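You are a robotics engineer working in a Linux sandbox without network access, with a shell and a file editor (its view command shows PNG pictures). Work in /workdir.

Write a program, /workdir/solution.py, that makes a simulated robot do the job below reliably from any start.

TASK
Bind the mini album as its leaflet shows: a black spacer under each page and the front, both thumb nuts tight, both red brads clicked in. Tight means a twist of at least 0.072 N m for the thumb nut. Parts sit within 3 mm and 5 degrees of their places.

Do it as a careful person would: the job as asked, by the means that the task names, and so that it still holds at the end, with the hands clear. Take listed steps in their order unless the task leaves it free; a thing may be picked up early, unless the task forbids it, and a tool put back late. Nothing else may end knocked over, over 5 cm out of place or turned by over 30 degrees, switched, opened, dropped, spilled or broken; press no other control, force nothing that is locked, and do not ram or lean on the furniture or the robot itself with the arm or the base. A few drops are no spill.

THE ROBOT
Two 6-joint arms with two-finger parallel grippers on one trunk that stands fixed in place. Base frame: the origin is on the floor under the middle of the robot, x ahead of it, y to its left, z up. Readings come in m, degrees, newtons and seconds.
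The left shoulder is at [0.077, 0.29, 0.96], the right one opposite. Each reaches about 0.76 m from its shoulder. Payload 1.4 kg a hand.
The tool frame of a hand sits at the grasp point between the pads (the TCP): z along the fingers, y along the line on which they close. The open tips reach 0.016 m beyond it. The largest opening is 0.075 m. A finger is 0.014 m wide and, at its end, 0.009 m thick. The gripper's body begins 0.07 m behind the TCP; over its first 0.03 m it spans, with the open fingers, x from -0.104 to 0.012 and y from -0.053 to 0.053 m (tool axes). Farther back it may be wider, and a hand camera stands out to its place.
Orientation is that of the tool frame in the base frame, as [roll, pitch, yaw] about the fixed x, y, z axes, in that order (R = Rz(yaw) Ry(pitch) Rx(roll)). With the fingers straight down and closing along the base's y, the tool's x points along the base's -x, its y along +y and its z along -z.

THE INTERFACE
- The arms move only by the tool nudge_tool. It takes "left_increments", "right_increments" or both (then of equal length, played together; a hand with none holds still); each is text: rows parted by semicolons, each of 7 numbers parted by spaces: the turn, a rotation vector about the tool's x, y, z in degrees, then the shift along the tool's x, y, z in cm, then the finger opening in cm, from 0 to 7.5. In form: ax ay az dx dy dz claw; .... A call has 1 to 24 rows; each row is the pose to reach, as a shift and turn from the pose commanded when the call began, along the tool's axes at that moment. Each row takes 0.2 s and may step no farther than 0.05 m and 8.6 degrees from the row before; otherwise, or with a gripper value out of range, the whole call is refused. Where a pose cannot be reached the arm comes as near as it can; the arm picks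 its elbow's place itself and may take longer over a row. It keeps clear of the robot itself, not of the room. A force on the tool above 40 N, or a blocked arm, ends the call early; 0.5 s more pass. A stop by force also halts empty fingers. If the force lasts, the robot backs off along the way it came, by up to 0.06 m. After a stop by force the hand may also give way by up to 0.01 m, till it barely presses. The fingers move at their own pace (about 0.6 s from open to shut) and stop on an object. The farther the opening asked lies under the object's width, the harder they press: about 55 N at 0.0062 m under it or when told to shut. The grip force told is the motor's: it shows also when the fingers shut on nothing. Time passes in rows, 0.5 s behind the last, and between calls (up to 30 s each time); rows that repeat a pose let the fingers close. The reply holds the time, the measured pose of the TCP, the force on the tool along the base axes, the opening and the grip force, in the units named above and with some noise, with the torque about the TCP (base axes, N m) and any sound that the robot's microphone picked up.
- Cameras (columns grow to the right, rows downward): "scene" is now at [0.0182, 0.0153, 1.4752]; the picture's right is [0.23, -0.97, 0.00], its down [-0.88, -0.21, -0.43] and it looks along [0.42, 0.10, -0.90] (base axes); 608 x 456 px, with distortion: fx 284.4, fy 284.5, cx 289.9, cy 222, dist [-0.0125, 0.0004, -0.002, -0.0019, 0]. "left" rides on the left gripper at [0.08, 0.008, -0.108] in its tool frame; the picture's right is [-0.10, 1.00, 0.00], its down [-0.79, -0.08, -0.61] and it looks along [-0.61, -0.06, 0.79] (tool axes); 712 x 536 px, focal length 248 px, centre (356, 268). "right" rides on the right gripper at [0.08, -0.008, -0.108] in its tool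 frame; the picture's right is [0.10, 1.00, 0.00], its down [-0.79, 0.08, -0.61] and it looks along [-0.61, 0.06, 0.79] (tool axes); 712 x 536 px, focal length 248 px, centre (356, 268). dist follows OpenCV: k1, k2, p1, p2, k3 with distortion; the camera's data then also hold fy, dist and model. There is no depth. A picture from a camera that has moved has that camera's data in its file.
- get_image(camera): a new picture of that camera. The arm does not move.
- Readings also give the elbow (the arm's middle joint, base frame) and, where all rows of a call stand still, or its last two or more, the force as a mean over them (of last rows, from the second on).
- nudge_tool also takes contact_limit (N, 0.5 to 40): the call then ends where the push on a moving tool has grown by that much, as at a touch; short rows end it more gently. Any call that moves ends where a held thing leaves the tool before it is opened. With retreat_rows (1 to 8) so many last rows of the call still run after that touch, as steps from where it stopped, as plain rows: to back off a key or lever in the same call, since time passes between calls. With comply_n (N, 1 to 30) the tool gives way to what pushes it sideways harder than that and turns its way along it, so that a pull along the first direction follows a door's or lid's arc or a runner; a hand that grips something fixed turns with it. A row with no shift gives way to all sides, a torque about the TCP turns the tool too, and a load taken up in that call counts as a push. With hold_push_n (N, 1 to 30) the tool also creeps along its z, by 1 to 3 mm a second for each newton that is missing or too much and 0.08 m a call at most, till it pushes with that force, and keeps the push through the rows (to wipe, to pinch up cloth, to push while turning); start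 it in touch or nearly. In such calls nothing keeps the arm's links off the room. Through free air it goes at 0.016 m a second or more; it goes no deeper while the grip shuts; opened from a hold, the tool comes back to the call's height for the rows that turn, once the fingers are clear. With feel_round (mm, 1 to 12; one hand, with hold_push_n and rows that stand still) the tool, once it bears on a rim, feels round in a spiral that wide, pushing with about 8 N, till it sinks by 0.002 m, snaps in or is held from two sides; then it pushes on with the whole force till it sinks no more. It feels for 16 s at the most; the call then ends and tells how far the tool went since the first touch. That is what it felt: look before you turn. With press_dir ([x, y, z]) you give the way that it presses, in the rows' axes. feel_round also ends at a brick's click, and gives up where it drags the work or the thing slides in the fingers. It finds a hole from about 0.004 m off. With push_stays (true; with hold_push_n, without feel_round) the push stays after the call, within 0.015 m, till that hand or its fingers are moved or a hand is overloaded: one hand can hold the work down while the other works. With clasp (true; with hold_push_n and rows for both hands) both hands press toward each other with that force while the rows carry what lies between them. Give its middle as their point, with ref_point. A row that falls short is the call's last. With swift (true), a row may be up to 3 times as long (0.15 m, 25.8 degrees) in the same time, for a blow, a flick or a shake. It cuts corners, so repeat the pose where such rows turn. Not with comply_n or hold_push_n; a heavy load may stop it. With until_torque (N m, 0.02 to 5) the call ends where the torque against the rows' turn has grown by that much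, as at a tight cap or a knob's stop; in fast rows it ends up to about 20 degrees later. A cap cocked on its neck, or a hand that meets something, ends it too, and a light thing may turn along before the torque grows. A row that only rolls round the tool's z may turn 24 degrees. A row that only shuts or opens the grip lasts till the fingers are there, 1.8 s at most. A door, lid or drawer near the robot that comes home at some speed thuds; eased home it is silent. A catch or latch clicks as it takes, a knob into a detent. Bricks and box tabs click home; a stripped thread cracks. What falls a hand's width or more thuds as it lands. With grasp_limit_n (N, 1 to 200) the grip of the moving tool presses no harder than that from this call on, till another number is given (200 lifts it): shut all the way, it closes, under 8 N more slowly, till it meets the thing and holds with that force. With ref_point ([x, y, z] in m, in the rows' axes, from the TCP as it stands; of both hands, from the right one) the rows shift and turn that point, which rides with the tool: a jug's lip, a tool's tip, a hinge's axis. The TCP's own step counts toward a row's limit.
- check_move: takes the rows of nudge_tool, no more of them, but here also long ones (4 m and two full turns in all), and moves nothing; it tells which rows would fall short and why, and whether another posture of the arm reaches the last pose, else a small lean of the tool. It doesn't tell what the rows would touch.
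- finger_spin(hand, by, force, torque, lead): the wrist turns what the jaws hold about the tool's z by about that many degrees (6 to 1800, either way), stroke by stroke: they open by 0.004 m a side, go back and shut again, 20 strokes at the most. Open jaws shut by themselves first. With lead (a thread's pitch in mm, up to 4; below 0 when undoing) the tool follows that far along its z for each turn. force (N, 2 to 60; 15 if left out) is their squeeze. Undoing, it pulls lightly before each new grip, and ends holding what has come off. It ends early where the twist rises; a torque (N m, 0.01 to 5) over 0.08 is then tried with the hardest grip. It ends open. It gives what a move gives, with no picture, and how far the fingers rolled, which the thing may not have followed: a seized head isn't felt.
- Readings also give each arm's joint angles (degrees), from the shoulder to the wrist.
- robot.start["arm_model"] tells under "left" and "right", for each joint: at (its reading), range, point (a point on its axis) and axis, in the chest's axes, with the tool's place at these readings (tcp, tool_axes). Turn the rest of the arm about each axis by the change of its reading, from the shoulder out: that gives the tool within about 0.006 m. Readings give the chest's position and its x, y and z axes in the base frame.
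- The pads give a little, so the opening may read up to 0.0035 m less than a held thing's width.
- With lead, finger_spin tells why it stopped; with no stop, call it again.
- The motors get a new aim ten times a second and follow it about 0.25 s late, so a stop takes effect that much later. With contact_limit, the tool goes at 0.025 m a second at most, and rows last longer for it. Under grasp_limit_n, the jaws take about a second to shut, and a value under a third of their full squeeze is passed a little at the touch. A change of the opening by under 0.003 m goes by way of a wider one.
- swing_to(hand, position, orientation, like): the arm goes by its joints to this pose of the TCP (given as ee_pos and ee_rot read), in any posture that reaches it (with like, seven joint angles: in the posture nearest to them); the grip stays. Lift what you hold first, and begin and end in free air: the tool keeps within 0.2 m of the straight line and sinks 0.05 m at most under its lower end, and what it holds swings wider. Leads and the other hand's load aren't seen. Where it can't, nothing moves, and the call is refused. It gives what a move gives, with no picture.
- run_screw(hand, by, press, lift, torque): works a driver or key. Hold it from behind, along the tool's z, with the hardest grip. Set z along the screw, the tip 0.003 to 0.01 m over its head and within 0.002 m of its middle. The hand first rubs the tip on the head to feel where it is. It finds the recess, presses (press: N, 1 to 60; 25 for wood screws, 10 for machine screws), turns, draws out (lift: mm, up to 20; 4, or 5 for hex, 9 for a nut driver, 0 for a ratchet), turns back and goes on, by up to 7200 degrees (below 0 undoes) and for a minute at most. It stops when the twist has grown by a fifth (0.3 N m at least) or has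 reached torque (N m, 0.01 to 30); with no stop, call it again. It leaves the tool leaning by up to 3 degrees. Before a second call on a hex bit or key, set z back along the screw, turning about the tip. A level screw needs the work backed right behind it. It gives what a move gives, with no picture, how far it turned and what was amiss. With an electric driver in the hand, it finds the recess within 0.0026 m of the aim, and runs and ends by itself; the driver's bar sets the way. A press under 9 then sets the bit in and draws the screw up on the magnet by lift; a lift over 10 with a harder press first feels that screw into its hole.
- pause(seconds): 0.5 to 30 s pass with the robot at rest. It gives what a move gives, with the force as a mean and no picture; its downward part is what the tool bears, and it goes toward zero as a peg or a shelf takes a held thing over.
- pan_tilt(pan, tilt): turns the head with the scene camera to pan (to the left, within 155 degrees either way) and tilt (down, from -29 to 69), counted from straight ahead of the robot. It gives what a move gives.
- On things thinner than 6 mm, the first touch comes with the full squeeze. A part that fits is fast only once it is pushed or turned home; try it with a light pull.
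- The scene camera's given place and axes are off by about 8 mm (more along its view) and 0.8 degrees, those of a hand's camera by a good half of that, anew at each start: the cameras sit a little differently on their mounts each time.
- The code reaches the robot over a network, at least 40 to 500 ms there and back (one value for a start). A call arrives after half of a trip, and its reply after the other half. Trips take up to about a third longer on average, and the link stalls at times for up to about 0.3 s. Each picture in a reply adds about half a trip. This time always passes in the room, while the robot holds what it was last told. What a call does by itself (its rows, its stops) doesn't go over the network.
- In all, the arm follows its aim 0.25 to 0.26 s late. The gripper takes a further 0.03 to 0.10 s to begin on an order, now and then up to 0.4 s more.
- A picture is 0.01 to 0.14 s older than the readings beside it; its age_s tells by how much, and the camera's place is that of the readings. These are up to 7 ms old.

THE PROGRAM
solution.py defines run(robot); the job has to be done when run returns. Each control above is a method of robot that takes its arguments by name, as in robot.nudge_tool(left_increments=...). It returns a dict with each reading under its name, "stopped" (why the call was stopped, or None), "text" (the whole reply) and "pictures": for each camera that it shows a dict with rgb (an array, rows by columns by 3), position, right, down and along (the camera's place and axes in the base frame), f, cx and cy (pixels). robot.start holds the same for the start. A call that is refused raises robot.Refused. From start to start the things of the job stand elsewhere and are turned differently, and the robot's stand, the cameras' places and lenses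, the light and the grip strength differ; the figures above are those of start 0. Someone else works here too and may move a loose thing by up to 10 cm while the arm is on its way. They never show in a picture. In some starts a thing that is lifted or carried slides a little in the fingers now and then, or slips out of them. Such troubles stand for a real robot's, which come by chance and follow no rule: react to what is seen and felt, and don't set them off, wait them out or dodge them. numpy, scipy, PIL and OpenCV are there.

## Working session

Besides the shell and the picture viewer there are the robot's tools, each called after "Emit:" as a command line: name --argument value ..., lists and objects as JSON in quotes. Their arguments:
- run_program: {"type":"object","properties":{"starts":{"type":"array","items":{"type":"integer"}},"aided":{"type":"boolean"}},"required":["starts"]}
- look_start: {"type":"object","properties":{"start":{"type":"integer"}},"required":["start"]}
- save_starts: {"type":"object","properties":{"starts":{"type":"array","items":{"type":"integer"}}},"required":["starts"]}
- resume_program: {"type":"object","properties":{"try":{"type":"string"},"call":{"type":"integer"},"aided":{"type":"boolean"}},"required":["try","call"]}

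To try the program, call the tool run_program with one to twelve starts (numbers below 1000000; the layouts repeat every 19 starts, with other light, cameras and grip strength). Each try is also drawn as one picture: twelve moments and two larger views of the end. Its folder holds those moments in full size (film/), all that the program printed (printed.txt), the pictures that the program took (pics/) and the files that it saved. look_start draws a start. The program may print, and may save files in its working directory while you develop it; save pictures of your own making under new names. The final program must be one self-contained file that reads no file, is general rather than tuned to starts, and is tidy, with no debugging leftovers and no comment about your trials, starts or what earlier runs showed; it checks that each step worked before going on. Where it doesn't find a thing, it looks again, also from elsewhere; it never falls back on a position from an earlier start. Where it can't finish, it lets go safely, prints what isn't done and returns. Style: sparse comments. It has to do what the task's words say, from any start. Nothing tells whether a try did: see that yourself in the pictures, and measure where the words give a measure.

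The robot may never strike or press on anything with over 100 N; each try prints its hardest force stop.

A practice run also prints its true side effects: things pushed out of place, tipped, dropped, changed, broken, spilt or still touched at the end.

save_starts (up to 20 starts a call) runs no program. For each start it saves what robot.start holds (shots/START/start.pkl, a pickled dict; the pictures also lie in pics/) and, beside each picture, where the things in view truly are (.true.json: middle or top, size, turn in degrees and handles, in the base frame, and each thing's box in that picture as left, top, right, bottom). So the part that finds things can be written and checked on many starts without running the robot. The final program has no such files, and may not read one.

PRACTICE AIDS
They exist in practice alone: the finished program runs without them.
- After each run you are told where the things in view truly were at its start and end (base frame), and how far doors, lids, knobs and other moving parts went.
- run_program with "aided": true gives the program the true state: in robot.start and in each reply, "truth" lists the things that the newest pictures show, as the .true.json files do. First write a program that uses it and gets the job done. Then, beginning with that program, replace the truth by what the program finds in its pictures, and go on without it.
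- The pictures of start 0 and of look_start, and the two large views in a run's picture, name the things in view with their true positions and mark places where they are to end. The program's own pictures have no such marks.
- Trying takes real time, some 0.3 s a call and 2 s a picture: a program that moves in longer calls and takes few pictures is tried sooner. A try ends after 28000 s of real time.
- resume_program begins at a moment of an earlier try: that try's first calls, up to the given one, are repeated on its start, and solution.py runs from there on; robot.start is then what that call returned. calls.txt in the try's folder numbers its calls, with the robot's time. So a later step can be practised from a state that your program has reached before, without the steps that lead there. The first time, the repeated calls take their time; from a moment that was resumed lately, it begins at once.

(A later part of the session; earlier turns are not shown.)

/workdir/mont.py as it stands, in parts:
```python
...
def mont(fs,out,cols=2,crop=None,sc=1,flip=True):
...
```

View /workdir/runs/028_start125/film.png

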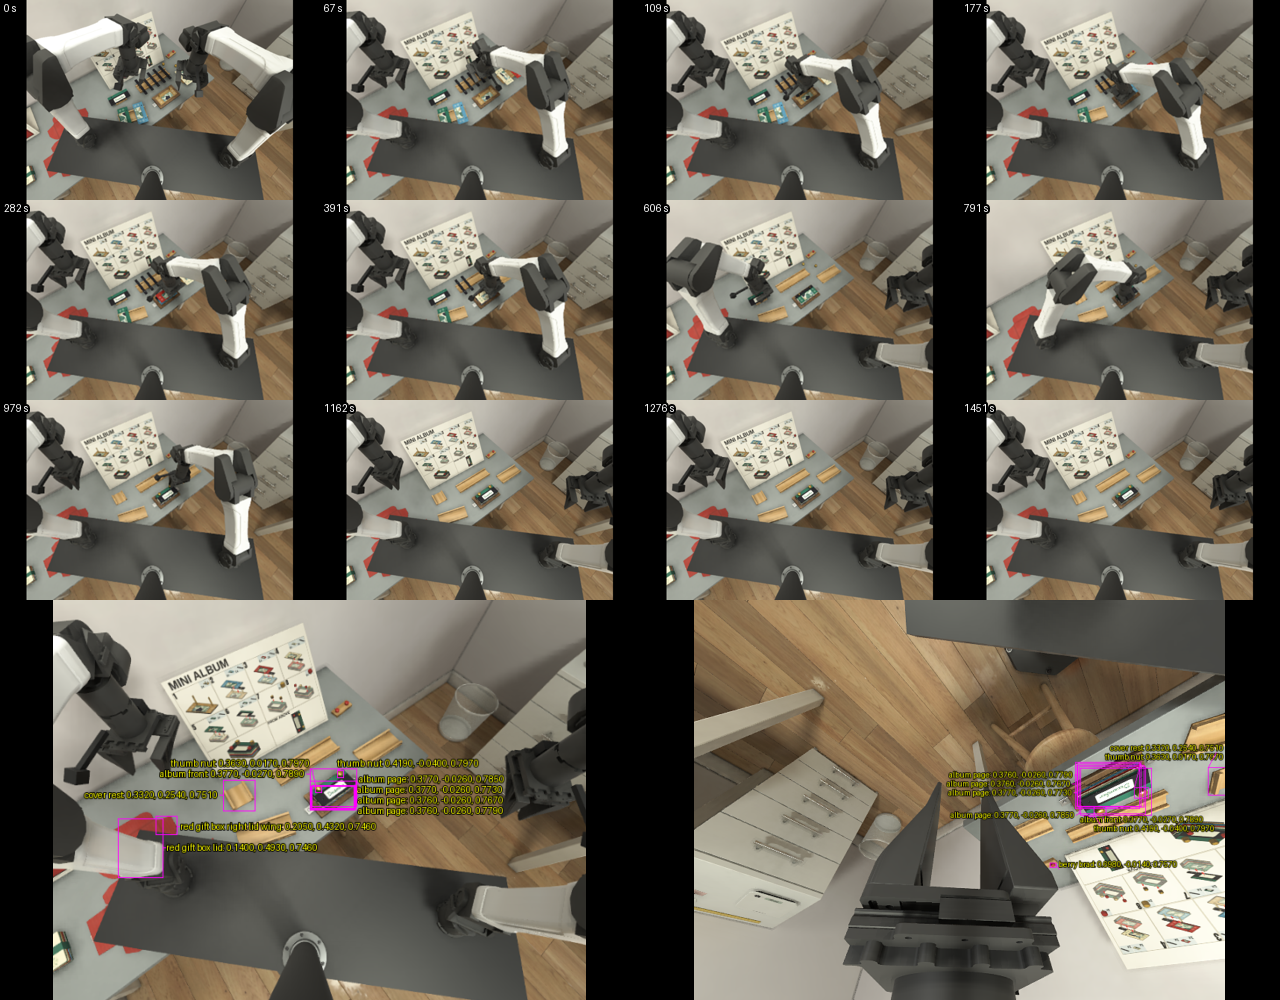

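View /workdir/runs/028_start128/film.png

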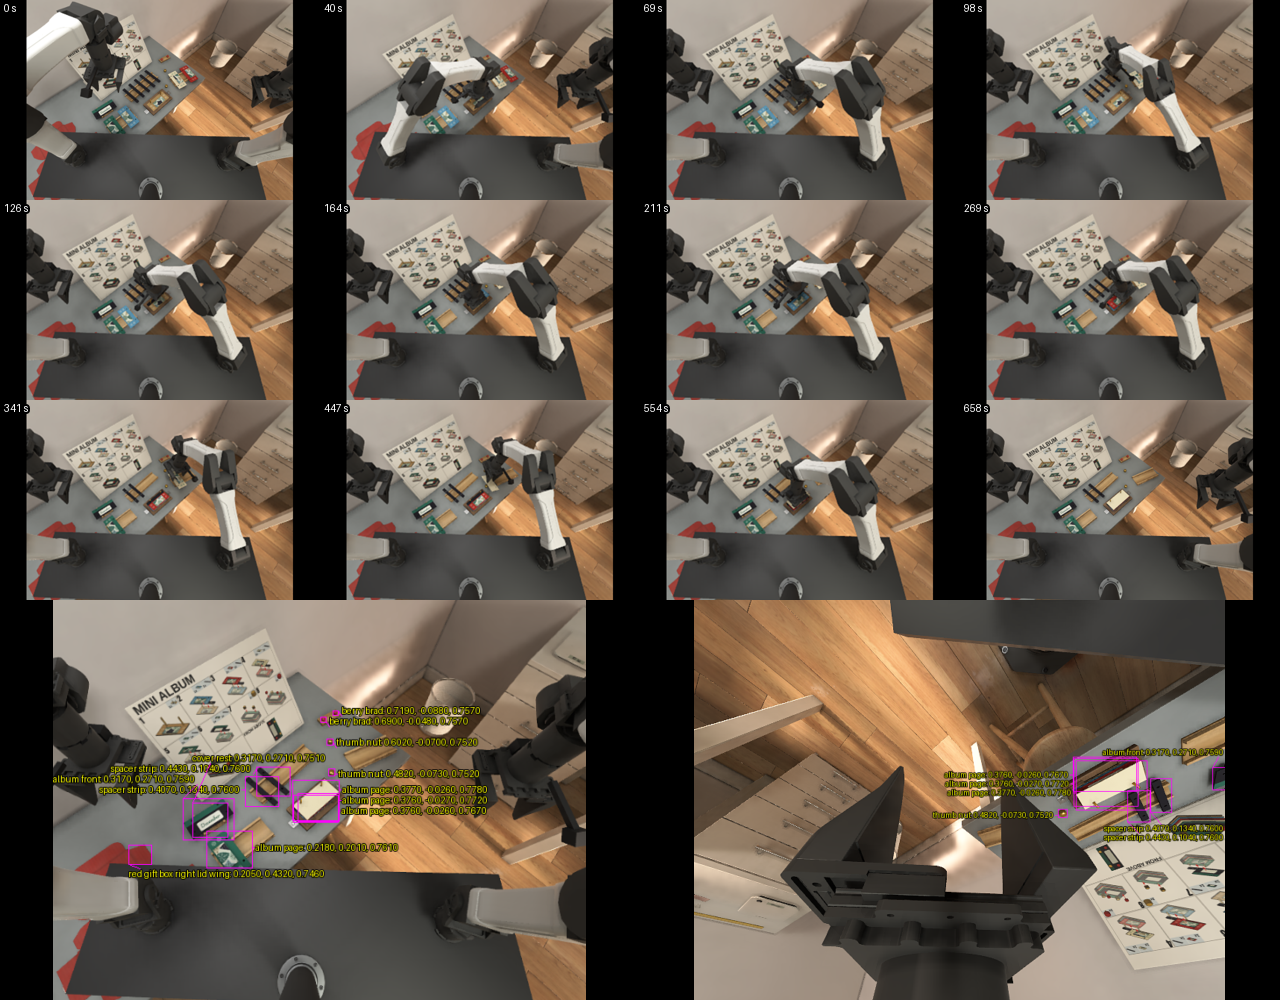

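```bash
cd /workdir && cat src/z_debug.py; cat build.sh; cat ed.py; cat tr.sh; cat ov.py
```

```text
# ---- dev only
import pickle, traceback, time as _time
np.set_printoptions(suppress=True, linewidth=200, precision=2)
_U = spread(1, 1, 1, 1)
_S = dict(n=0, job=None, depth=0, t=0)
_LOG = []
_F = open('trace.txt', 'w')


def _p(*a):
    print('%5.0f' % _S['t'], ' ' * _S['depth'], *a, flush=True, file=_F)


def _draw(view, items, sc=2, pad=25):
    im = cv2.resize(np.clip(view.rgb[..., ::-1] * 125, 0, 255).astype('u1'), None, fx=sc, fy=sc, interpolation=cv2.INTER_CUBIC); U = []
    for shapes, C, hidden in items:
        keep = view.hidden; view.hidden = hidden
        for s, p, n in outline(view, shapes, C):
            if len(p) < 3: continue
            u = view.pixels(apply(C, p)); o, w = trace(view, s, u, n, 2); U.append(u)
            for a, b, c in zip(u, o, w): cv2.circle(im, tuple(np.round(((a + .5) * sc - .5) * 4).astype(int)), 3, (0, 255, 0) if c > .3 and abs(b) < 1 else (0, 0, 255), -1, cv2.LINE_AA, 2)
        view.hidden = keep
    return im


def _flush():
    v = _S.get('view')
    if v is not None and v.fits:
        items = [(s, C, h) for sc, s, C, h in v.fits.values()]
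        im = _draw(v, items)
        cv2.imwrite('o%03d.jpg' % v.num, im if v.dist is not None else im[::-1, ::-1][230:, 200:-200], [1, 85])
    _S['view'] = None


_init0 = View.__init__
def _init(self, picture, camera):
    _init0(self, picture, camera); _flush(); _S['n'] += 1; self.num = _S['n']; self.fits = {}; _S['view'] = self
View.__init__ = _init
_fit0 = fit
def fit(view, shapes, start, sigma, reaches=(5, 4, 3, 2, 1.5)):
    f = _fit0(view, shapes, start, sigma, reaches)
    k = (shapes[0].colour, len(shapes))
    if reaches[-1] <= 1.5:
        if f.score >= view.fits.get(k, (0,))[0]: view.fits[k] = (f.score, shapes, inv(view.camera) @ f.T, view.hidden.copy())
        _LOG.append(('fit', view.num, k, view.camera, start, f))
        if _S.get('quiet') != view.num or 1: _S.setdefault('fits', []).append((view.num, k[0], round(f.score, 2), f.seen, twist(inv(start) @ f.T) / _U))
    return f
_look0 = Arm.look
def _look(self, table):
    v = _look0(self, table)
    _LOG.append(('look', v.num, self.side, v.picture if _KEEP else None, v.camera, self.tool(), self.mount, self.width, self.q, self.lag, self.read, self.held, table, _S['t']))
    return v
Arm.look = _look
_KEEP = False


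def _fits():
    F = _S.pop('fits', [])
    best = {}
    for f in F: best.setdefault(f[:2], []).append(f)
    for k, L in best.items():
        b = max(L, key=lambda f: f[2]); _p('  o%03d' % b[0], *b[1:], '(%d fits)' % len(L) if len(L) > 1 else '')


def _wrap(cls, name, after=None, before=None, nest=True):
    if not hasattr(cls, name): return
    f0 = getattr(cls, name)
    def f(self, *a, **k):
        if before: _fits(); _p(name, before(self, *a, **k))
        _S['depth'] += nest
        try: r = f0(self, *a, **k)
        except Trouble as e:
            _fits(); _p(name, 'TROUBLE', e); raise
        finally: _S['depth'] -= nest
        if after: _fits(); _p(name, '->', after(self, r, *a, **k))
        return r
    setattr(cls, name, f)


def _xyz(T): return 'None' if T is None else '%s yaw %.1f lean %.1f' % (np.round(T[:3, 3] * 1000, 1), yaw_of(T) / DEG, lean_of(T) / DEG)
_sense0 = Arm.sense
def _sense(self, reply):
    _sense0(self, reply); _S['t'] = reply['t']
    _LOG.append(('sense', self.side, self.q, self.read, reply[self.side + '_wrist_force'], reply[self.side + '_wrist_torque'], self.width, reply['t']))
    txt = reply['text']
    for line in txt.split('\n'):
        if line.strip() and not line.startswith(('t:', 'left_', 'right_', 'chest', 'head pan', 'arm_model')) and 'stops so far' not in line and 'joints allow' not in line and _S['calls']: _p('TEXT', line[:600])
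    if reply['stopped']: _p('STOPPED', reply['stopped'])
Arm.sense = _sense
_step0 = Arm.step
def _step(self, goal, pace, **k):
    q0, s0 = self.link(), self.slack
    r = _step0(self, goal, pace, **k)
    _LOG.append(('step', self.side, q0, goal, self.link(), s0))
    _S['steps'] = _S.get('steps', 0) + 1
    return r
Arm.step = _step
def _goafter(self, r, target, *a, **k):
    T = self.tool(); n = _S.pop('steps', 0)
    return '%s x%d off %s %s F %s w %.1f' % (np.round(target[:3, 3] * 1000), n, (T - target)[:3, 3] * 1000, turn_of(T @ inv(target)) / DEG, self.reply[self.side + '_wrist_force'], self.width * 1000)
_wrap(Arm, 'go', _goafter, nest=False)
def _playafter(self, r, path, forces=0, **k):
    T = self.tool(); target = path[-1]; A = _S['job'].album[:3, :3].T
    _S['yaw'] = yaw_of(T)
    return '%s off %s %s F %s M %s w %.1f f %.1f %s' % (r, A @ (T - target)[:3, 3] * 1000, A @ turn_of(T @ inv(target)) / DEG, self.reply[self.side + '_wrist_force'], self.reply[self.side + '_wrist_torque'], self.width * 1000, np.max(forces), k.get('until_torque', ''))
_wrap(Arm, 'play', _playafter, nest=False)
_wrap(Arm, 'feel', None, lambda s, top, sway, *a: 'sway %s' % np.round(abs(sway @ _S['job'].album[:3, :2]).sum(0) * 1000, 1), nest=False)
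_wrap(Job, 'knob_height', lambda s, r, arm, nut, seat: '%s hand %s head %.0f' % (r and round(r * 1000, 2), apply(inv(seat) @ arm.tool(), (0, 0, TIP * MM)) * 1000, s.heading(arm, seat) / DEG), nest=False)
_wrap(Job, 'turn', lambda s, r, arm, nut, seat, a, *b, **k: '%.2f a %.0f sum %.0f head %.1f g %s' % (r / DEG, a / DEG, nut.turned / DEG, s.heading(arm, seat) / DEG, arm.reply[arm.side + '_grip_force']), nest=False)
_wrap(Job, 'seated', lambda s, r, arm, sheet, goal: '%s %s' % (r, twist(inv(goal) @ sheet.T) / _U), nest=False)
_wrap(Job, 'find', lambda s, r, k, *a: _xyz(k.T), lambda s, k, *a: k.name)
_wrap(Job, 'topple', None, lambda s, *a: '==== TOPPLE')
_wrap(Arm, 'grip', lambda s, r, *a, **k: 'w %.1f f %s' % (s.width * 1000, s.reply[s.side + '_grip_force']), nest=False)
_learn0 = Arm.learn
def _learn(self, view, found, known):
    rel = inv(view.camera) @ found.T; b = twist(inv(known) @ self.actual(view.link) @ self.mount @ rel) / _U
    _learn0(self, view, found, known); _fits()
    _p('learn', b, '->', twist(inv(known) @ view.camera @ rel) / _U)
Arm.learn = _learn
_wrap(Job, 'calibrate', lambda s, r, a: '%s J %s sag %s base %s tool %s' % (a.side, a.errors[:6] / DEG, a.errors[6:9] / DEG, a.errors[9:12] / MM, a.errors[12:18] / _U))
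_wrap(Job, 'find_album', lambda s, r: _xyz(s.album) + '\n' + '\n'.join('      %s %s' % (h.name, _xyz(h.T)) for h in s.todo))
_wrap(Job, 'sight_knob', lambda s, r, arm, k, *a: '%s %s sd %s' % (r, _xyz(k.T), np.sqrt(np.diag(k.doubt)) * 1000), nest=False)
_wrap(Job, 'sight_fellow', lambda s, r, a, b, k: _xyz(k.T))
_wrap(Job, 'tow', lambda s, r, a, b, k: _xyz(k.T))
_wrap(Job, 'scout', lambda s, r, k: _xyz(k.T))
_wrap(Job, 'recover', lambda s, r, k: _xyz(k.T), lambda s, k: k.name)
_wrap(Job, 'plan', lambda s, r, sheet, *a: r and '%s w%.0f cost %.0f %s grip %s tilt %.0f' % (sheet.name, sheet.width / MM, r[0], r[1].side, np.round(r[2][:3, 3] * 1000), np.degrees(np.arcsin(r[2][2, 0])) * -1), nest=False)
_wrap(Job, 'sight', lambda s, r, arm, sheet, *a: '%s %s' % (r, _xyz(sheet.T)), nest=False)
_wrap(Job, 'check', lambda s, r, arm, part: (s.hole_offsets(arm, part) / MM).ravel() if isinstance(part, Sheet) else '%s rz %.1f' % (s.album[:3, :3].T @ s.offset(arm, s.album @ s.seat(part)) / MM, arm.read[2, 3] / MM), nest=False)
_wrap(Job, 'enter', lambda s, r, *a: 'in' if r else 'NOT IN', lambda s, arm, k, *a: k.name)
_wrap(Job, 'push_home', lambda s, r, *a: r, lambda s, *a: '')
_wrap(Job, 'take', lambda s, r, *a: r)
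_wrap(Job, 'drag', None, lambda s, k: '==== DRAG')
_wrap(Job, 'bring_home', None, lambda s, k: '==== HOME')
_wrap(Job, 'true_up', lambda s, r: '==== trued', lambda s: '==== TRUEUP')
_wrap(Job, 'find_back', lambda s, r, *a: '==== back %s' % (None if r is None else twist(inv(s.album) @ r) / _U))
_wrap(Job, 'shift_back', None, lambda s, *a: '==== SHIFT')
_wrap(Job, 'gaps', lambda s, r, *a: r if r is None else r / MM, nest=False)
_wrap(Job, 'pat', None, lambda s, a, *r: r)
for _n in ('bind', 'screw_on', 'click_in'): _wrap(Job, _n, None, lambda s, part: '==== %s call %d' % (part.name, _S['calls']))
def _truth(things):
    A = inv(level((.377, -.026, .76), -45 * DEG)); out = []
    for t in things['things'] if isinstance(things, dict) else things:
        p = apply(A, t['centre']) * 1000
        if norm(p[:2]) < 70 and t['name'] in _S.get('watch', ('thumb nut', 'berry brad', 'album back', 'album front')):
            out.append('%s %s y%.0f t%.0f' % (t['name'].split()[1], np.round(p, 1), t['yaw'], t['tilt']))
    if out: _p('TRUE', ' | '.join(out))
_asl0 = find_aslant
def find_aslant(view, shapes, centre, radius):
    r = _asl0(view, shapes, centre, radius); _S.pop('fits', None)
    for T in r:
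        f = _fit0(view, shapes, T, spread(1, 1, 1, 1), (2, 1.5)); _p('==== aslant o%03d' % view.num, _xyz(T), 'score %.2f agree %.2f' % (f.score, agreement(view, shapes, T)))
    if not r: _p('==== aslant o%03d none' % view.num)
    return r
_lock0 = lock_on
def lock_on(view, shapes, T, shifts):
    r = _lock0(view, shapes, T, shifts); _p('  lock', (r[0] - T)[:3, 3] * 1000, round(r[1], 2)); return r
class _Cap(Exception): pass
class _Proxy:
    def __init__(s, r): s.r = r; s.start = r.start; s.Refused = r.Refused
    def __getattr__(s, n):
        def f(**k):
            _S['calls'] += 1
            if _S['t'] > _S.get('cap', 1e9): raise _Cap('cap')
            r = getattr(s.r, n)(**k)
            if n == 'get_image' and 'truth' in r: _truth(r['truth'])
            return r
        return f
_S['calls'] = 0
_run0 = run
_Job0 = Job.__init__
def _Job(self, robot):
    _Job0(self, robot); _S['job'] = self
    if '_patch' in globals(): _patch(self, robot.start)
Job.__init__ = _Job
def run(robot):
    try: _run0(_Proxy(robot))
    except _Cap: print('cap; left', len(_S['job'].todo))
    except Exception: _fits(); print(traceback.format_exc()[-400:]); _p(traceback.format_exc())
    _flush(); pickle.dump([tuple(tuple(x) if isinstance(x, Fit) else x for x in l) for l in _LOG], open('log.pkl', 'wb'))
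#!/bin/bash
# build.sh dev|final
cd /workdir
if [ "$1" = final ]; then cat src/[a-y]_*.py > solution.py; else cat src/[a-z]_*.py $2 > solution.py; fi
python3 -m py_compile solution.py && wc -l solution.py
def sub(f,a,b,n=1):
    s=open(f).read(); assert s.count(a)>=1,(f,a); assert n==0 or s.count(a)==n,(f,a,s.count(a)); open(f,'w').write(s.replace(a,b))
def cut(f,a,b,new):
    s=open(f).read(); assert s.count(a)==1,(f,a,s.count(a)); i=s.index(a); j=s.index(b,i+len(a)) if b else len(s); open(f,'w').write(s[:i]+new+s[j:])
A='src/a_geom.py';B='src/b_vision.py';C='src/c_motion.py';D='src/d_task.py';E='src/e_knobs.py';Z='src/z_debug.py'
#!/bin/bash
# tr.sh RUN from to [cols]
awk -v a=$2 -v b=$3 '$1+0>=a && $1+0<=b' /workdir/runs/$1/trace.txt | grep -v "learn\|walnut" | sed 's/  */ /g; s/\[ /[/g; s/ \]/]/g' | cut -c1-${4:-150}
# ov.py RUN n,n,n [x0 y0 x1 y1] [scale] [cols]
import sys,cv2,numpy as np
from mont import mont
a=sys.argv
d=a[1];ns=[int(x) for x in a[2].split(',')]
crop=tuple(int(x) for x in a[3:7]) if len(a)>6 else None
sc=float(a[7]) if len(a)>7 else .5;cols=int(a[8]) if len(a)>8 else 3
mont([f'runs/{d}/o{n:03d}.jpg' for n in ns],'v/a.png',cols,crop,sc,False)
print(cv2.imread('v/a.png').shape,cv2.imread(f'runs/{d}/o{ns[0]:03d}.jpg').shape)
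```

```bash
cd /workdir && cat mont.py; cat res.sh; head -c 1500 replay.py; echo; awk '$1>=150 {printf "%s:%s:%s ", $1,$2,substr($4,1,1)}' runs/028_start128/calls.txt; echo; ls runs/028_start128/pics | grep png | tr '\n' ' '; cat runs/028_start128/pics/200_right.json 2>/dev/null | head -30
```

```text
import cv2,numpy as np,sys
def mont(fs,out,cols=2,crop=None,sc=1,flip=True):
    ims=[]
    for f in fs:
        a=cv2.imread(f) if isinstance(f,str) else f
        if flip and not (isinstance(f,str) and 'scene' in f): a=a[::-1,::-1]
        if crop: a=a[crop[1]:crop[3],crop[0]:crop[2]]
        a=cv2.resize(np.ascontiguousarray(a),None,fx=sc,fy=sc,interpolation=cv2.INTER_CUBIC if sc>=1 else cv2.INTER_AREA)
        if isinstance(f,str): cv2.putText(a,f.split('/')[-1][:-4],(4,14),0,.5,(0,255,255),1)
        ims.append(a)
    H=max(a.shape[0] for a in ims);W=max(a.shape[1] for a in ims)
    ims=[np.pad(a,((0,H-a.shape[0]),(0,W-a.shape[1]),(0,0))) for a in ims]
    while len(ims)%cols: ims.append(ims[0]*0)
    cv2.imwrite(out,np.vstack([np.hstack(ims[i:i+cols]) for i in range(0,len(ims),cols)]))
#!/bin/bash
# res.sh extra.py|- DIR:CALL ...
cd /workdir
python3 - "$@" <<'P'
import base64,zlib,sys
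S=[(int(a.split(':')[1]),base64.b64encode(zlib.compress(open('runs/%s/state%s.pkl'%tuple(a.split(':')),'rb').read()))) for a in sys.argv[2:]]
open('xs.py','w').write('\n_STATE=%r\n'%S+(open(sys.argv[1]).read() if sys.argv[1]!='-' else ''))
P
./build.sh dev xs.py
from lib import *
import os
class Run:
    def __init__(s,d):
        s.d=d='runs/'+d;s.L=pickle.load(open(d+'/log.pkl','rb'));s.looks={}
        P=sorted([f for f in os.listdir(d+'/pics') if f.endswith('.png') and 'scene' not in f and not f.startswith('000')],key=lambda f:int(f.split('_')[0]))
        for l,f in zip([l for l in s.L if l[0]=='look'],P): s.looks[l[1]]=(l,d+'/pics/'+f)
    def view(s,n):
        l,f=s.looks[n];j=json.load(open(f[:-4]+'.json'));j['rgb']=cv2.imread(f)[...,::-1]
        v=View(j,l[4]);v.tool,v.width,v.held,v.side,v.table=l[5],l[7],l[11],l[2],l[12];v.hide(gripper_model(l[7]),l[5]);return v.balance(np.r_[l[5][:2,3],l[12]],.15)
    def fits(s,n,colour):
        F=[l for l in s.L if l[0]=='fit' and l[1]==n and l[2][0]==colour]
        l=max(F,key=lambda l:l[5][2]);return s.looks[n][0][4]@inv(l[3])@l[5][0],l[5][2]
def crop(v,p,r,sc=6,gain=125):
    u=v.project(np.array(p)).astype(int);im=np.clip(v.rgb[...,::-1]*gain,0,255).astype('u1');im=np.pad(im,((200,200),(200,200),(0,0)));u=u+200
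    return cv2.resize(im[u[1]-r[1]:u[1]+r[1],u[0]-r[0]:u[0]+r[0]],None,fx=sc,fy=sc,interpolation=cv2.INTER_CUBIC)

150:304.0:g 151:310.2:n 152:310.4:g 153:316.6:n 154:316.8:g 155:323.0:n 156:323.2:g 157:327.3:n 158:327.6:g 159:329.5:n 160:331.5:n 161:331.8:g 162:334.0:n 163:337.5:n 164:339.0:n 165:339.3:g 166:341.3:n 167:341.6:g 168:343.4:n 169:345.0:n 170:346.3:n 171:347.7:n 172:349.3:n 173:351.2:n 174:353.0:n 175:355.1:n 176:356.2:n 177:357.6:n 178:359.6:n 179:359.9:g 180:365.9:n 181:367.3:n 182:368.6:n 183:370.0:n 184:370.3:g 185:372.3:n 186:372.5:g 187:374.3:n 188:376.7:n 189:378.3:n 190:380.3:n 191:381.8:n 192:384.3:n 193:385.5:n 194:387.1:n 195:389.3:n 196:389.6:g 197:395.3:n 198:396.7:n 199:396.9:g 200:399.0:n 201:400.4:n 202:400.6:g 203:402.4:n 204:403.8:n 205:405.1:n 206:407.5:n 207:409.9:n 208:411.4:n 209:413.2:n 210:413.5:g 211:415.7:n 212:417.4:n 213:418.8:n 214:419.1:g 215:421.4:n 216:423.5:n 217:423.8:g 218:429.4:n 219:430.9:n 220:431.1:g 221:433.8:n 222:436.4:n 223:436.7:g 224:442.7:n 225:444.0:n 226:444.4:g 227:446.8:n 228:448.2:n 229:448.5:g 230:450.3:n 231:452.7:n 232:454.7:n 233:456.2:n 234:458.0:n 235:458.3:g 236:460.9:n 237:462.3:n 238:462.6:g 239:464.6:n 240:464.8:g 241:467.3:n 242:467.6:g 243:469.9:n 244:470.1:g 245:472.7:n 246:474.1:n 247:474.4:g 248:476.1:n 249:477.5:n 250:479.4:n 251:480.6:n 252:482.6:n 253:484.4:n 254:484.6:g 255:486.8:n 256:488.2:n 257:488.5:g 258:490.3:n 259:492.6:n 260:494.2:n 261:496.2:n 262:498.0:n 263:499.6:n 264:501.1:n 265:501.4:g 266:503.4:n 267:504.8:n 268:506.2:n 269:507.2:n 270:508.2:n 271:510.2:n 272:511.6:n 273:513.3:n 274:514.9:n 275:517.5:n 276:517.7:g 277:522.0:n 278:523.4:n 279:523.6:g 280:525.8:n 281:526.1:g 282:527.8:n 283:529.6:n 284:531.5:n 285:533.2:n 286:537.4:n 287:537.7:g 288:540.2:n 289:540.4:g 290:546.9:n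 291:547.1:g 292:554.1:n 293:554.3:g 294:561.4:n 295:561.6:g 296:568.0:n 297:568.3:g 298:570.1:n 299:571.4:n 300:572.8:n 301:574.6:n 302:576.0:n 303:581.6:n 304:583.4:n 305:584.8:n 306:585.0:g 307:587.2:n 308:587.4:g 309:589.5:n 310:589.8:g 311:592.3:n 312:592.6:g 313:594.9:n 314:595.2:g 315:597.4:n 316:598.7:n 317:599.0:g 318:601.3:n 319:601.6:g 320:603.8:n 321:604.0:g 322:606.2:n 323:606.5:g 324:608.7:n 325:609.0:g 326:611.2:n 327:611.4:g 328:613.6:n 329:613.9:g 330:616.0:n 331:616.3:g 332:618.6:n 333:620.1:n 334:620.4:g 335:622.5:n 336:622.7:g 337:624.9:n 338:625.2:g 339:627.5:n 340:627.7:g 341:630.0:n 342:631.4:n 343:631.6:g 344:633.9:n 345:634.1:g 346:636.4:n 347:637.8:n 348:638.1:g 349:640.1:n 350:640.4:g 351:642.7:n 352:643.0:g 353:645.2:n 354:645.5:g 355:647.7:n 356:649.1:n 357:649.4:g 358:651.2:n 359:652.8:n 360:654.3:n 361:657.9:n 
000_left.png 000_right.png 000_scene.png 003_scene.png 006_left.png 008_left.png 011_left.png 013_left.png 016_left.png 022_right.png 024_right.png 027_right.png 029_right.png 032_right.png 040_right.png 043_right.png 059_right.png 061_right.png 064_right.png 067_right.png 069_right.png 074_right.png 079_right.png 081_right.png 088_right.png 091_right.png 093_right.png 096_right.png 098_right.png 101_right.png 105_right.png 110_right.png 113_right.png 120_right.png 122_right.png 125_right.png 127_right.png 130_right.png 132_right.png 135_right.png 140_right.png 142_right.png 149_right.png 151_right.png 153_right.png 156_right.png 158_right.png 162_right.png 167_right.png 169_right.png 178_right.png 180_right.png 182_right.png 184_right.png 187_right.png 189_right.png 192_right.png 196_right.png 199_right.png 212_right.png 217_right.png 219_right.png 230_right.png 233_right.png 236_right.png 245_right.png 249_right.png 253_right.png 256_right.png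 259_right.png 262_right.png 266_right.png 272_right.png 275_right.png 277_right.png 279_right.png 281_right.png 285_right.png 292_right.png 295_right.png 304_right.png 315_right.png 318_right.png 321_right.png 327_right.png 329_right.png 331_right.png 334_right.png 336_right.png 338_right.png 348_right.png 350_right.png 352_right.png 354_right.png 356_right.png 359_right.png 361_right.png 363_right.png 365_right.png 367_right.png 369_right.png 371_right.png 374_right.png 377_right.png 379_right.png 381_right.png 383_right.png 386_right.png 388_right.png 391_right.png 393_right.png 395_right.png 397_right.png 401_right.png 
```

```bash
cd /workdir && python3 - <<'E'
from mont import mont
ns=[180,182,184,187,189,192,196,199,212,217,219,230,233,236,245,249,253,256,259,262]
mont([f'runs/028_start128/pics/{n:03d}_right.png' for n in ns],'v/a.png',5,(130,130,580,500),.7)
ns=[266,272,275,277,279,281,285,292,295,304,315,318,321,327,329,331,334,336,338,348]
mont([f'runs/028_start128/pics/{n:03d}_right.png' for n in ns],'v/b.png',5,(130,130,580,500),.7)
E
```

```text
(no output)
```

View /workdir/v/a.png

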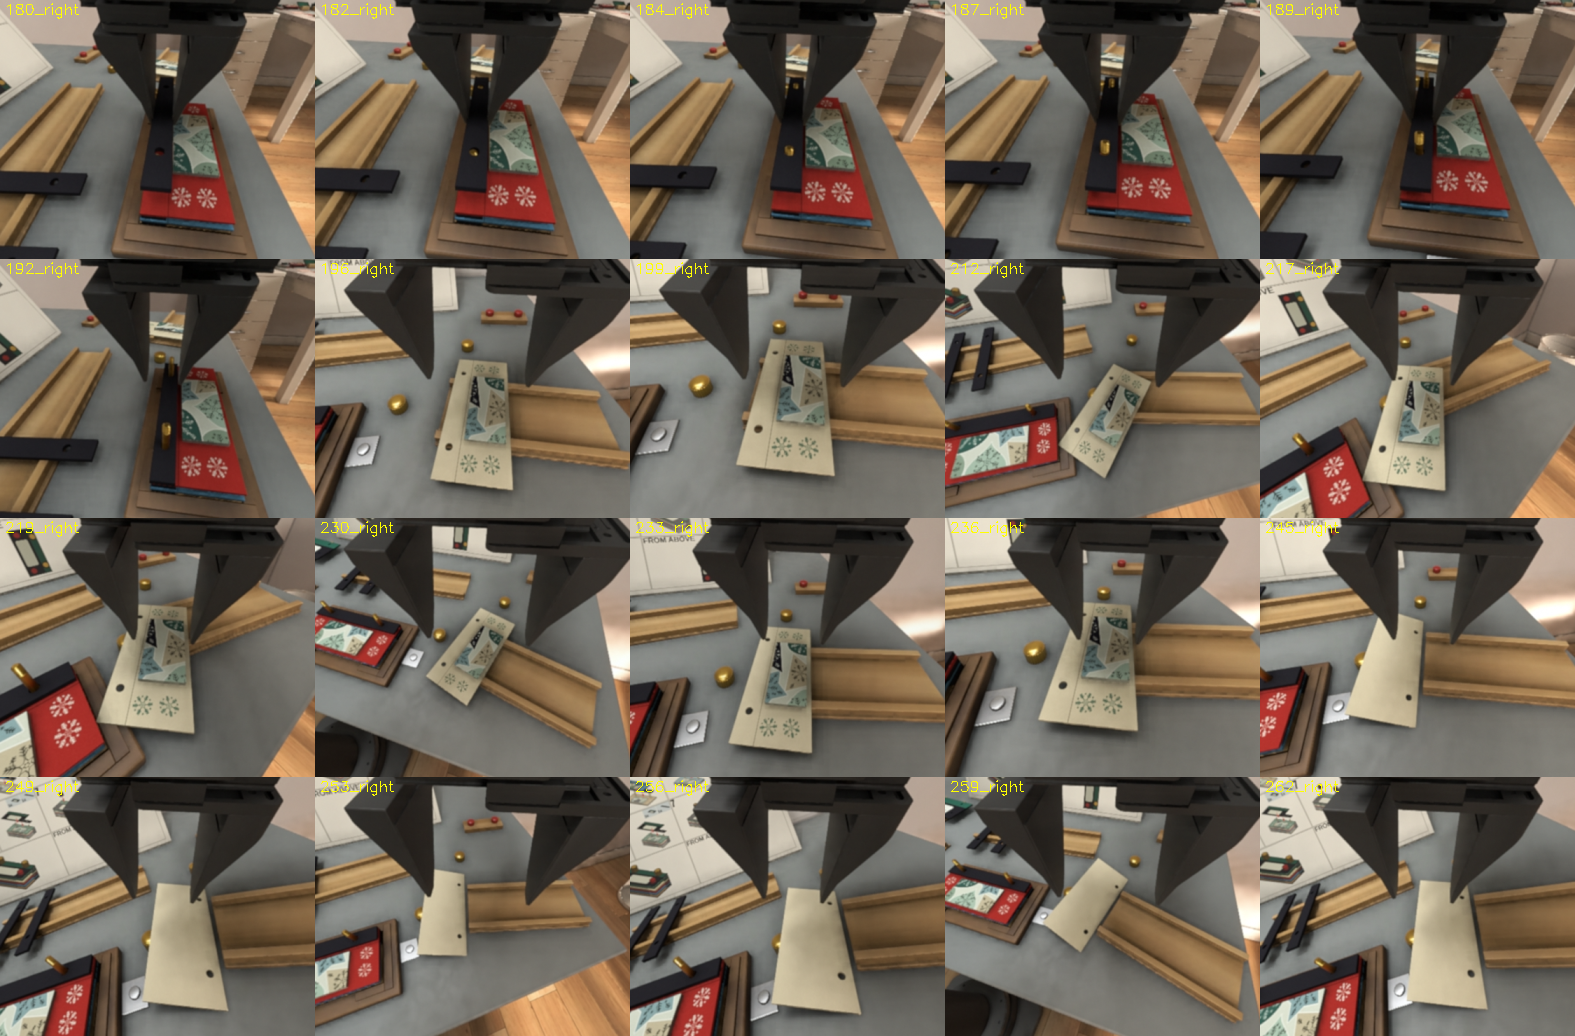

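View /workdir/v/b.png

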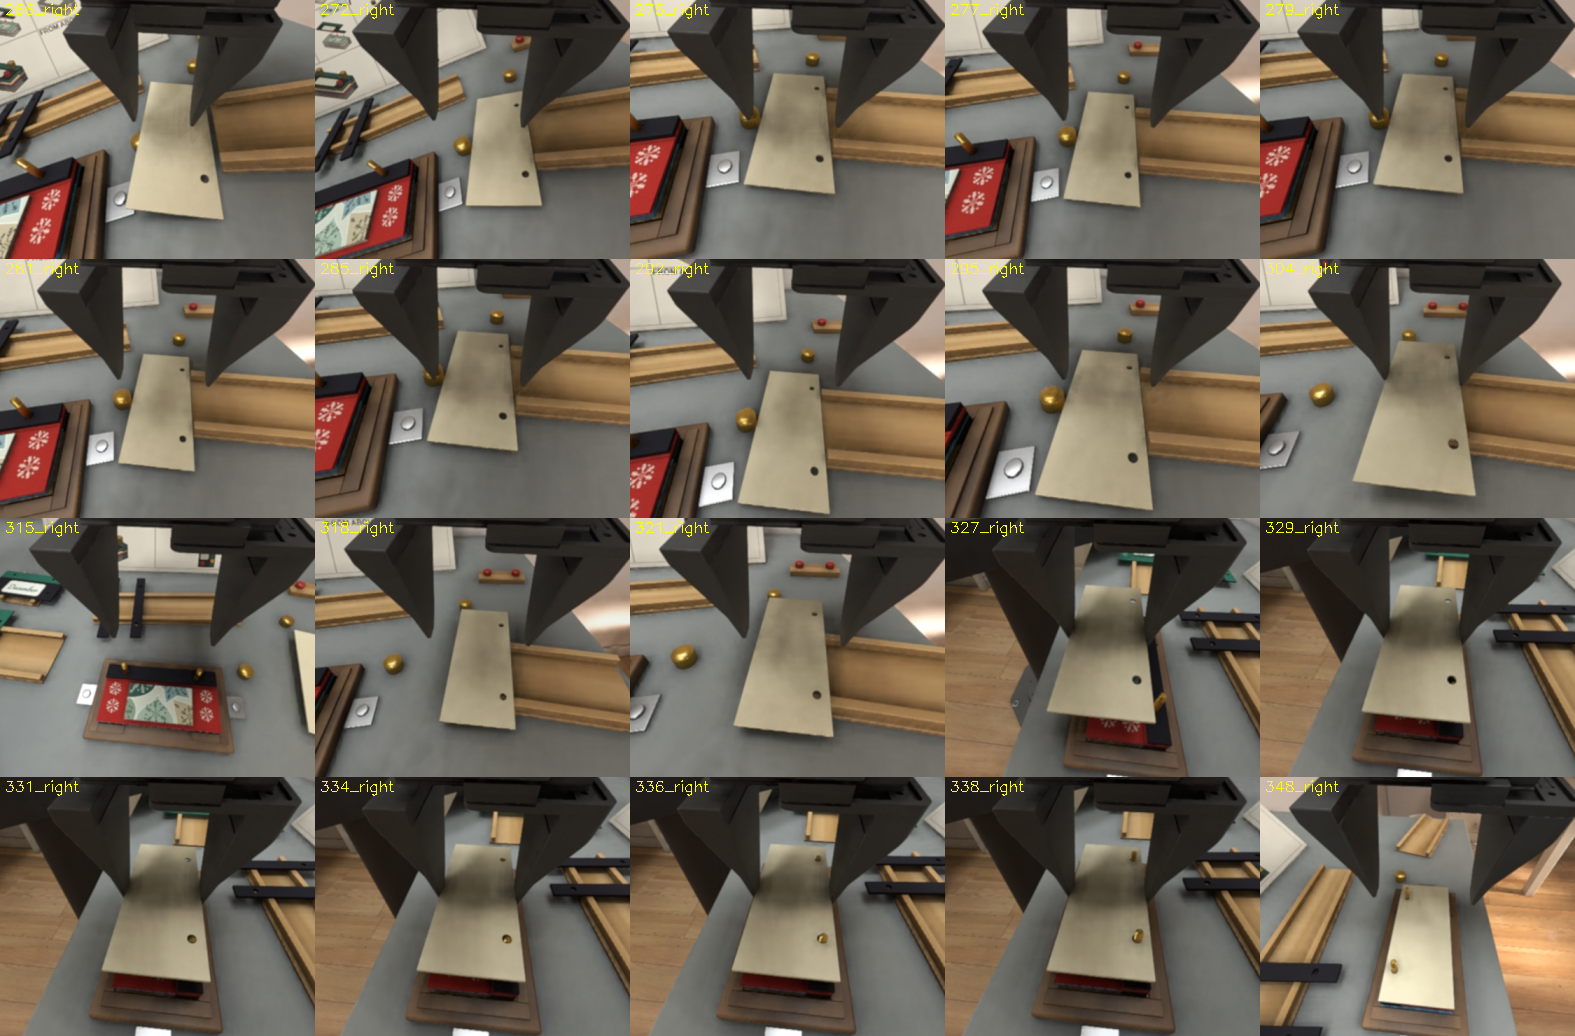

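```bash
cd /workdir && ./build.sh dev && python3 - <<'E'
from mont import mont
import os
fs=sorted([f for f in os.listdir('runs/028_start125/pics') if f.endswith('.png')],key=lambda f:int(f.split('_')[0]))
print([f[:-4] for f in fs[-75:]])
E
awk '$1>=490 && $1<=550 {printf "%s:%s:%s ", $1,$2,substr($4,1,1)}' runs/028_start125/calls.txt
```

```text
2106 solution.py
['504_right', '506_right', '508_right', '514_right', '517_right', '519_right', '524_right', '529_right', '534_right', '539_right', '545_right', '550_right', '555_right', '560_right', '566_right', '571_right', '586_right', '591_right', '593_right', '595_right', '597_scene', '604_right', '606_right', '608_right', '610_scene', '617_right', '619_right', '621_right', '623_scene', '625_right', '627_right', '630_left', '632_left', '634_left', '637_right', '639_right', '641_right', '643_right', '645_scene', '647_right', '649_right', '652_left', '654_left', '656_left', '659_right', '661_right', '663_right', '665_right', '667_scene', '669_right', '671_right', '674_left', '676_left', '678_left', '681_right', '683_right', '685_right', '687_right', '689_scene', '691_right', '693_right', '696_left', '698_left', '700_left', '703_right', '705_right', '707_right', '709_right', '711_scene', '713_right', '715_right', '718_left', '720_left', '722_left', '725_right']
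490:1035.1:n 491:1038.7:n 492:1039.0:g 493:1042.3:n 494:1047.2:n 495:1048.8:n 496:1052.3:n 497:1052.6:g 498:1056.0:n 499:1060.9:n 500:1062.7:n 501:1066.2:n 502:1066.7:g 503:1070.1:n 504:1075.1:n 505:1076.5:n 506:1080.0:n 507:1080.4:g 508:1083.8:n 509:1088.7:n 510:1090.6:n 511:1094.2:n 512:1094.5:g 513:1097.7:n 514:1102.6:n 515:1104.0:n 516:1107.6:n 517:1107.9:g 518:1110.3:n 519:1112.5:n 520:1114.9:n 521:1117.2:n 522:1119.4:n 523:1121.8:n 524:1124.1:n 525:1126.4:n 526:1128.7:n 527:1131.3:n 528:1133.6:n 529:1135.4:n 530:1136.8:n 531:1138.7:n 532:1139.1:g 533:1146.2:n 534:1147.6:n 535:1150.1:n 536:1150.5:g 537:1153.3:n 538:1153.7:g 539:1157.0:n 540:1157.3:g 541:1161.4:n 542:1161.8:g 543:1171.2:n 544:1172.5:n 545:1173.6:n 546:1175.5:n 547:1180.1:n 548:1184.1:n 549:1184.4:g 550:1187.1:n 
```

Emit:
run_program --starts '[125,126]' --aided true

```text
start 125: the program ran to its end; ended at 1465 s after 673 calls; force stops 0; side effects: none; picture: runs/029_start125/film.png
truly, at the start (base frame, m): spacer strip middle [0.419, 0.136, 0.76], turned 44.0 degrees; album page middle [0.252, 0.111, 0.761], turned -153.0 degrees; spacer strip middle [0.451, 0.102, 0.76], turned 44.0 degrees; album page middle [0.595, -0.194, 0.761], turned 43.0 degrees; spacer strip middle [0.484, 0.068, 0.76], turned 44.0 degrees; album page middle [0.534, -0.128, 0.761], turned 43.0 degrees; spacer strip middle [0.516, 0.034, 0.76], turned 44.0 degrees; album page middle [0.21, 0.191, 0.761], turned -153.0 degrees; spacer strip middle [0.548, 0.0, 0.76], turned 44.0 degrees; album front middle [0.332, 0.254, 0.759], turned -50.0 degrees; thumb nut middle [0.618, -0.07, 0.752], turned -150.0 degrees; berry brad middle [0.698, -0.014, 0.757], turned -128.0 degrees; thumb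 nut middle [0.622, 0.015, 0.752], turned -125.0 degrees; berry brad middle [0.737, -0.045, 0.757], turned -128.0 degrees; album back middle [0.377, -0.026, 0.778], turned -45.0 degrees; page rest middle [0.231, 0.151, 0.751], turned -63.0 degrees
truly, at the end (base frame, m): spacer strip middle [0.392, -0.012, 0.786], turned -45.0 degrees; album page middle [0.377, -0.026, 0.767], turned -45.0 degrees; spacer strip middle [0.392, -0.013, 0.78], turned -45.0 degrees; album page middle [0.377, -0.027, 0.773], turned -45.0 degrees; spacer strip middle [0.392, -0.011, 0.774], turned -45.0 degrees; album page middle [0.377, -0.026, 0.779], turned -45.0 degrees; spacer strip middle [0.392, -0.012, 0.768], turned -45.0 degrees; album page middle [0.377, -0.027, 0.785], turned -45.0 degrees; spacer strip middle [0.392, -0.012, 0.762], turned -46.0 degrees; album front middle [0.377, -0.027, 0.789], turned -45.0 degrees; thumb nut middle [0.42, -0.04, 0.797], turned 163.0 degrees; berry brad middle [0.698, -0.014, 0.757], turned -128.0 degrees; thumb nut middle [0.364, 0.017, 0.797], turned 178.0 degrees; red gift box right lid wing middle [0.205, 0.432, 0.746], turned to 0.0 degrees (shut 90.0, open 0.0); cover rest middle [0.332, 0.254, 0.751], turned 40.0 degrees; red gift box lid middle [0.14, 0.493, 0.746], turned to -0.0 degrees (shut 90.0, open 0.0)
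truly, parts that move: red gift box right lid wing turns from 90 (shut) to 0 (open) degrees: 0 at the start, 0 to 0 on the way, 0 at the end; red gift box lid turns from 90 (shut) to 0 (open) degrees: -0 at the start, -0 to -0 on the way, -0 at the end; red gift box right inner wall turns from 90 (shut) to 0 (open) degrees: 0 at the start, 0 to 0 on the way, 0 at the end; red gift box right wall top turns from 90 (shut) to 0 (open) degrees: -0 at the start, -0 to -0 on the way, -0 at the end; red gift box right back ear turns from 90 (shut) to 0 (open) degrees: 0 at the start, 0 to 0 on the way, 0 at the end
a pose is out of reach
a pose is out of reach
a pose is out of reach
the brad is not fitted
Not done: brad, brad

start 126: the program ran to its end; ended at 1192 s after 632 calls; force stops 0; side effects: none; picture: runs/029_start126/film.png
truly, at the start (base frame, m): spacer strip middle [0.425, 0.152, 0.76], turned 44.0 degrees; album page middle [0.27, 0.079, 0.761], turned -139.0 degrees; spacer strip middle [0.457, 0.118, 0.76], turned 44.0 degrees; album page middle [0.604, -0.207, 0.761], turned 50.0 degrees; spacer strip middle [0.49, 0.084, 0.76], turned 44.0 degrees; album page middle [0.534, -0.149, 0.761], turned 50.0 degrees; spacer strip middle [0.522, 0.05, 0.76], turned 44.0 degrees; album page middle [0.211, 0.147, 0.761], turned -139.0 degrees; spacer strip middle [0.555, 0.016, 0.76], turned 44.0 degrees; album front middle [0.319, 0.282, 0.759], turned -50.0 degrees; thumb nut middle [0.582, -0.047, 0.752], turned -137.0 degrees; berry brad middle [0.614, -0.009, 0.757], turned -141.0 degrees; thumb nut middle [0.672, -0.133, 0.752], turned -141.0 degrees; page rest middle [0.24, 0.113, 0.751], turned -49.0 degrees; cover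 rest middle [0.319, 0.282, 0.751], turned 40.0 degrees; album back middle [0.377, -0.026, 0.778], turned -45.0 degrees
truly, at the end (base frame, m): spacer strip middle [0.391, -0.011, 0.786], turned -45.0 degrees; album page middle [0.376, -0.026, 0.767], turned -45.0 degrees; spacer strip middle [0.391, -0.012, 0.78], turned -45.0 degrees; album page middle [0.376, -0.026, 0.773], turned -44.0 degrees; spacer strip middle [0.391, -0.012, 0.774], turned -45.0 degrees; album page middle [0.376, -0.026, 0.779], turned -45.0 degrees; album page middle [0.376, -0.026, 0.785], turned -45.0 degrees; spacer strip middle [0.391, -0.012, 0.762], turned 135.0 degrees; album front middle [0.376, -0.026, 0.789], turned -45.0 degrees; thumb nut middle [0.42, -0.039, 0.797], turned 147.0 degrees; berry brad middle [0.332, -0.001, 0.793], turned -111.0 degrees; thumb nut middle [0.363, 0.017, 0.797], turned 170.0 degrees; berry brad middle [0.402, -0.07, 0.793], turned -168.0 degrees; red gift box right lid wing middle [0.205, 0.432, 0.746], turned to 0.0 degrees (shut 90.0, open 0.0); cover rest middle [0.319, 0.282, 0.751], turned 40.0 degrees; red gift box lid middle [0.14, 0.493, 0.746], turned to -0.0 degrees (shut 90.0, open 0.0)
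truly, parts that move: red gift box right lid wing turns from 90 (shut) to 0 (open) degrees: 0 at the start, 0 to 0 on the way, 0 at the end; red gift box right inner wall turns from 90 (shut) to 0 (open) degrees: 0 at the start, 0 to 0 on the way, 0 at the end; red gift box lid turns from 90 (shut) to 0 (open) degrees: -0 at the start, -0 to -0 on the way, -0 at the end; red gift box right outer wall turns from 90 (shut) to 0 (open) degrees: -0 at the start, -0 to -0 on the way, -0 at the end
The album is bound.
```

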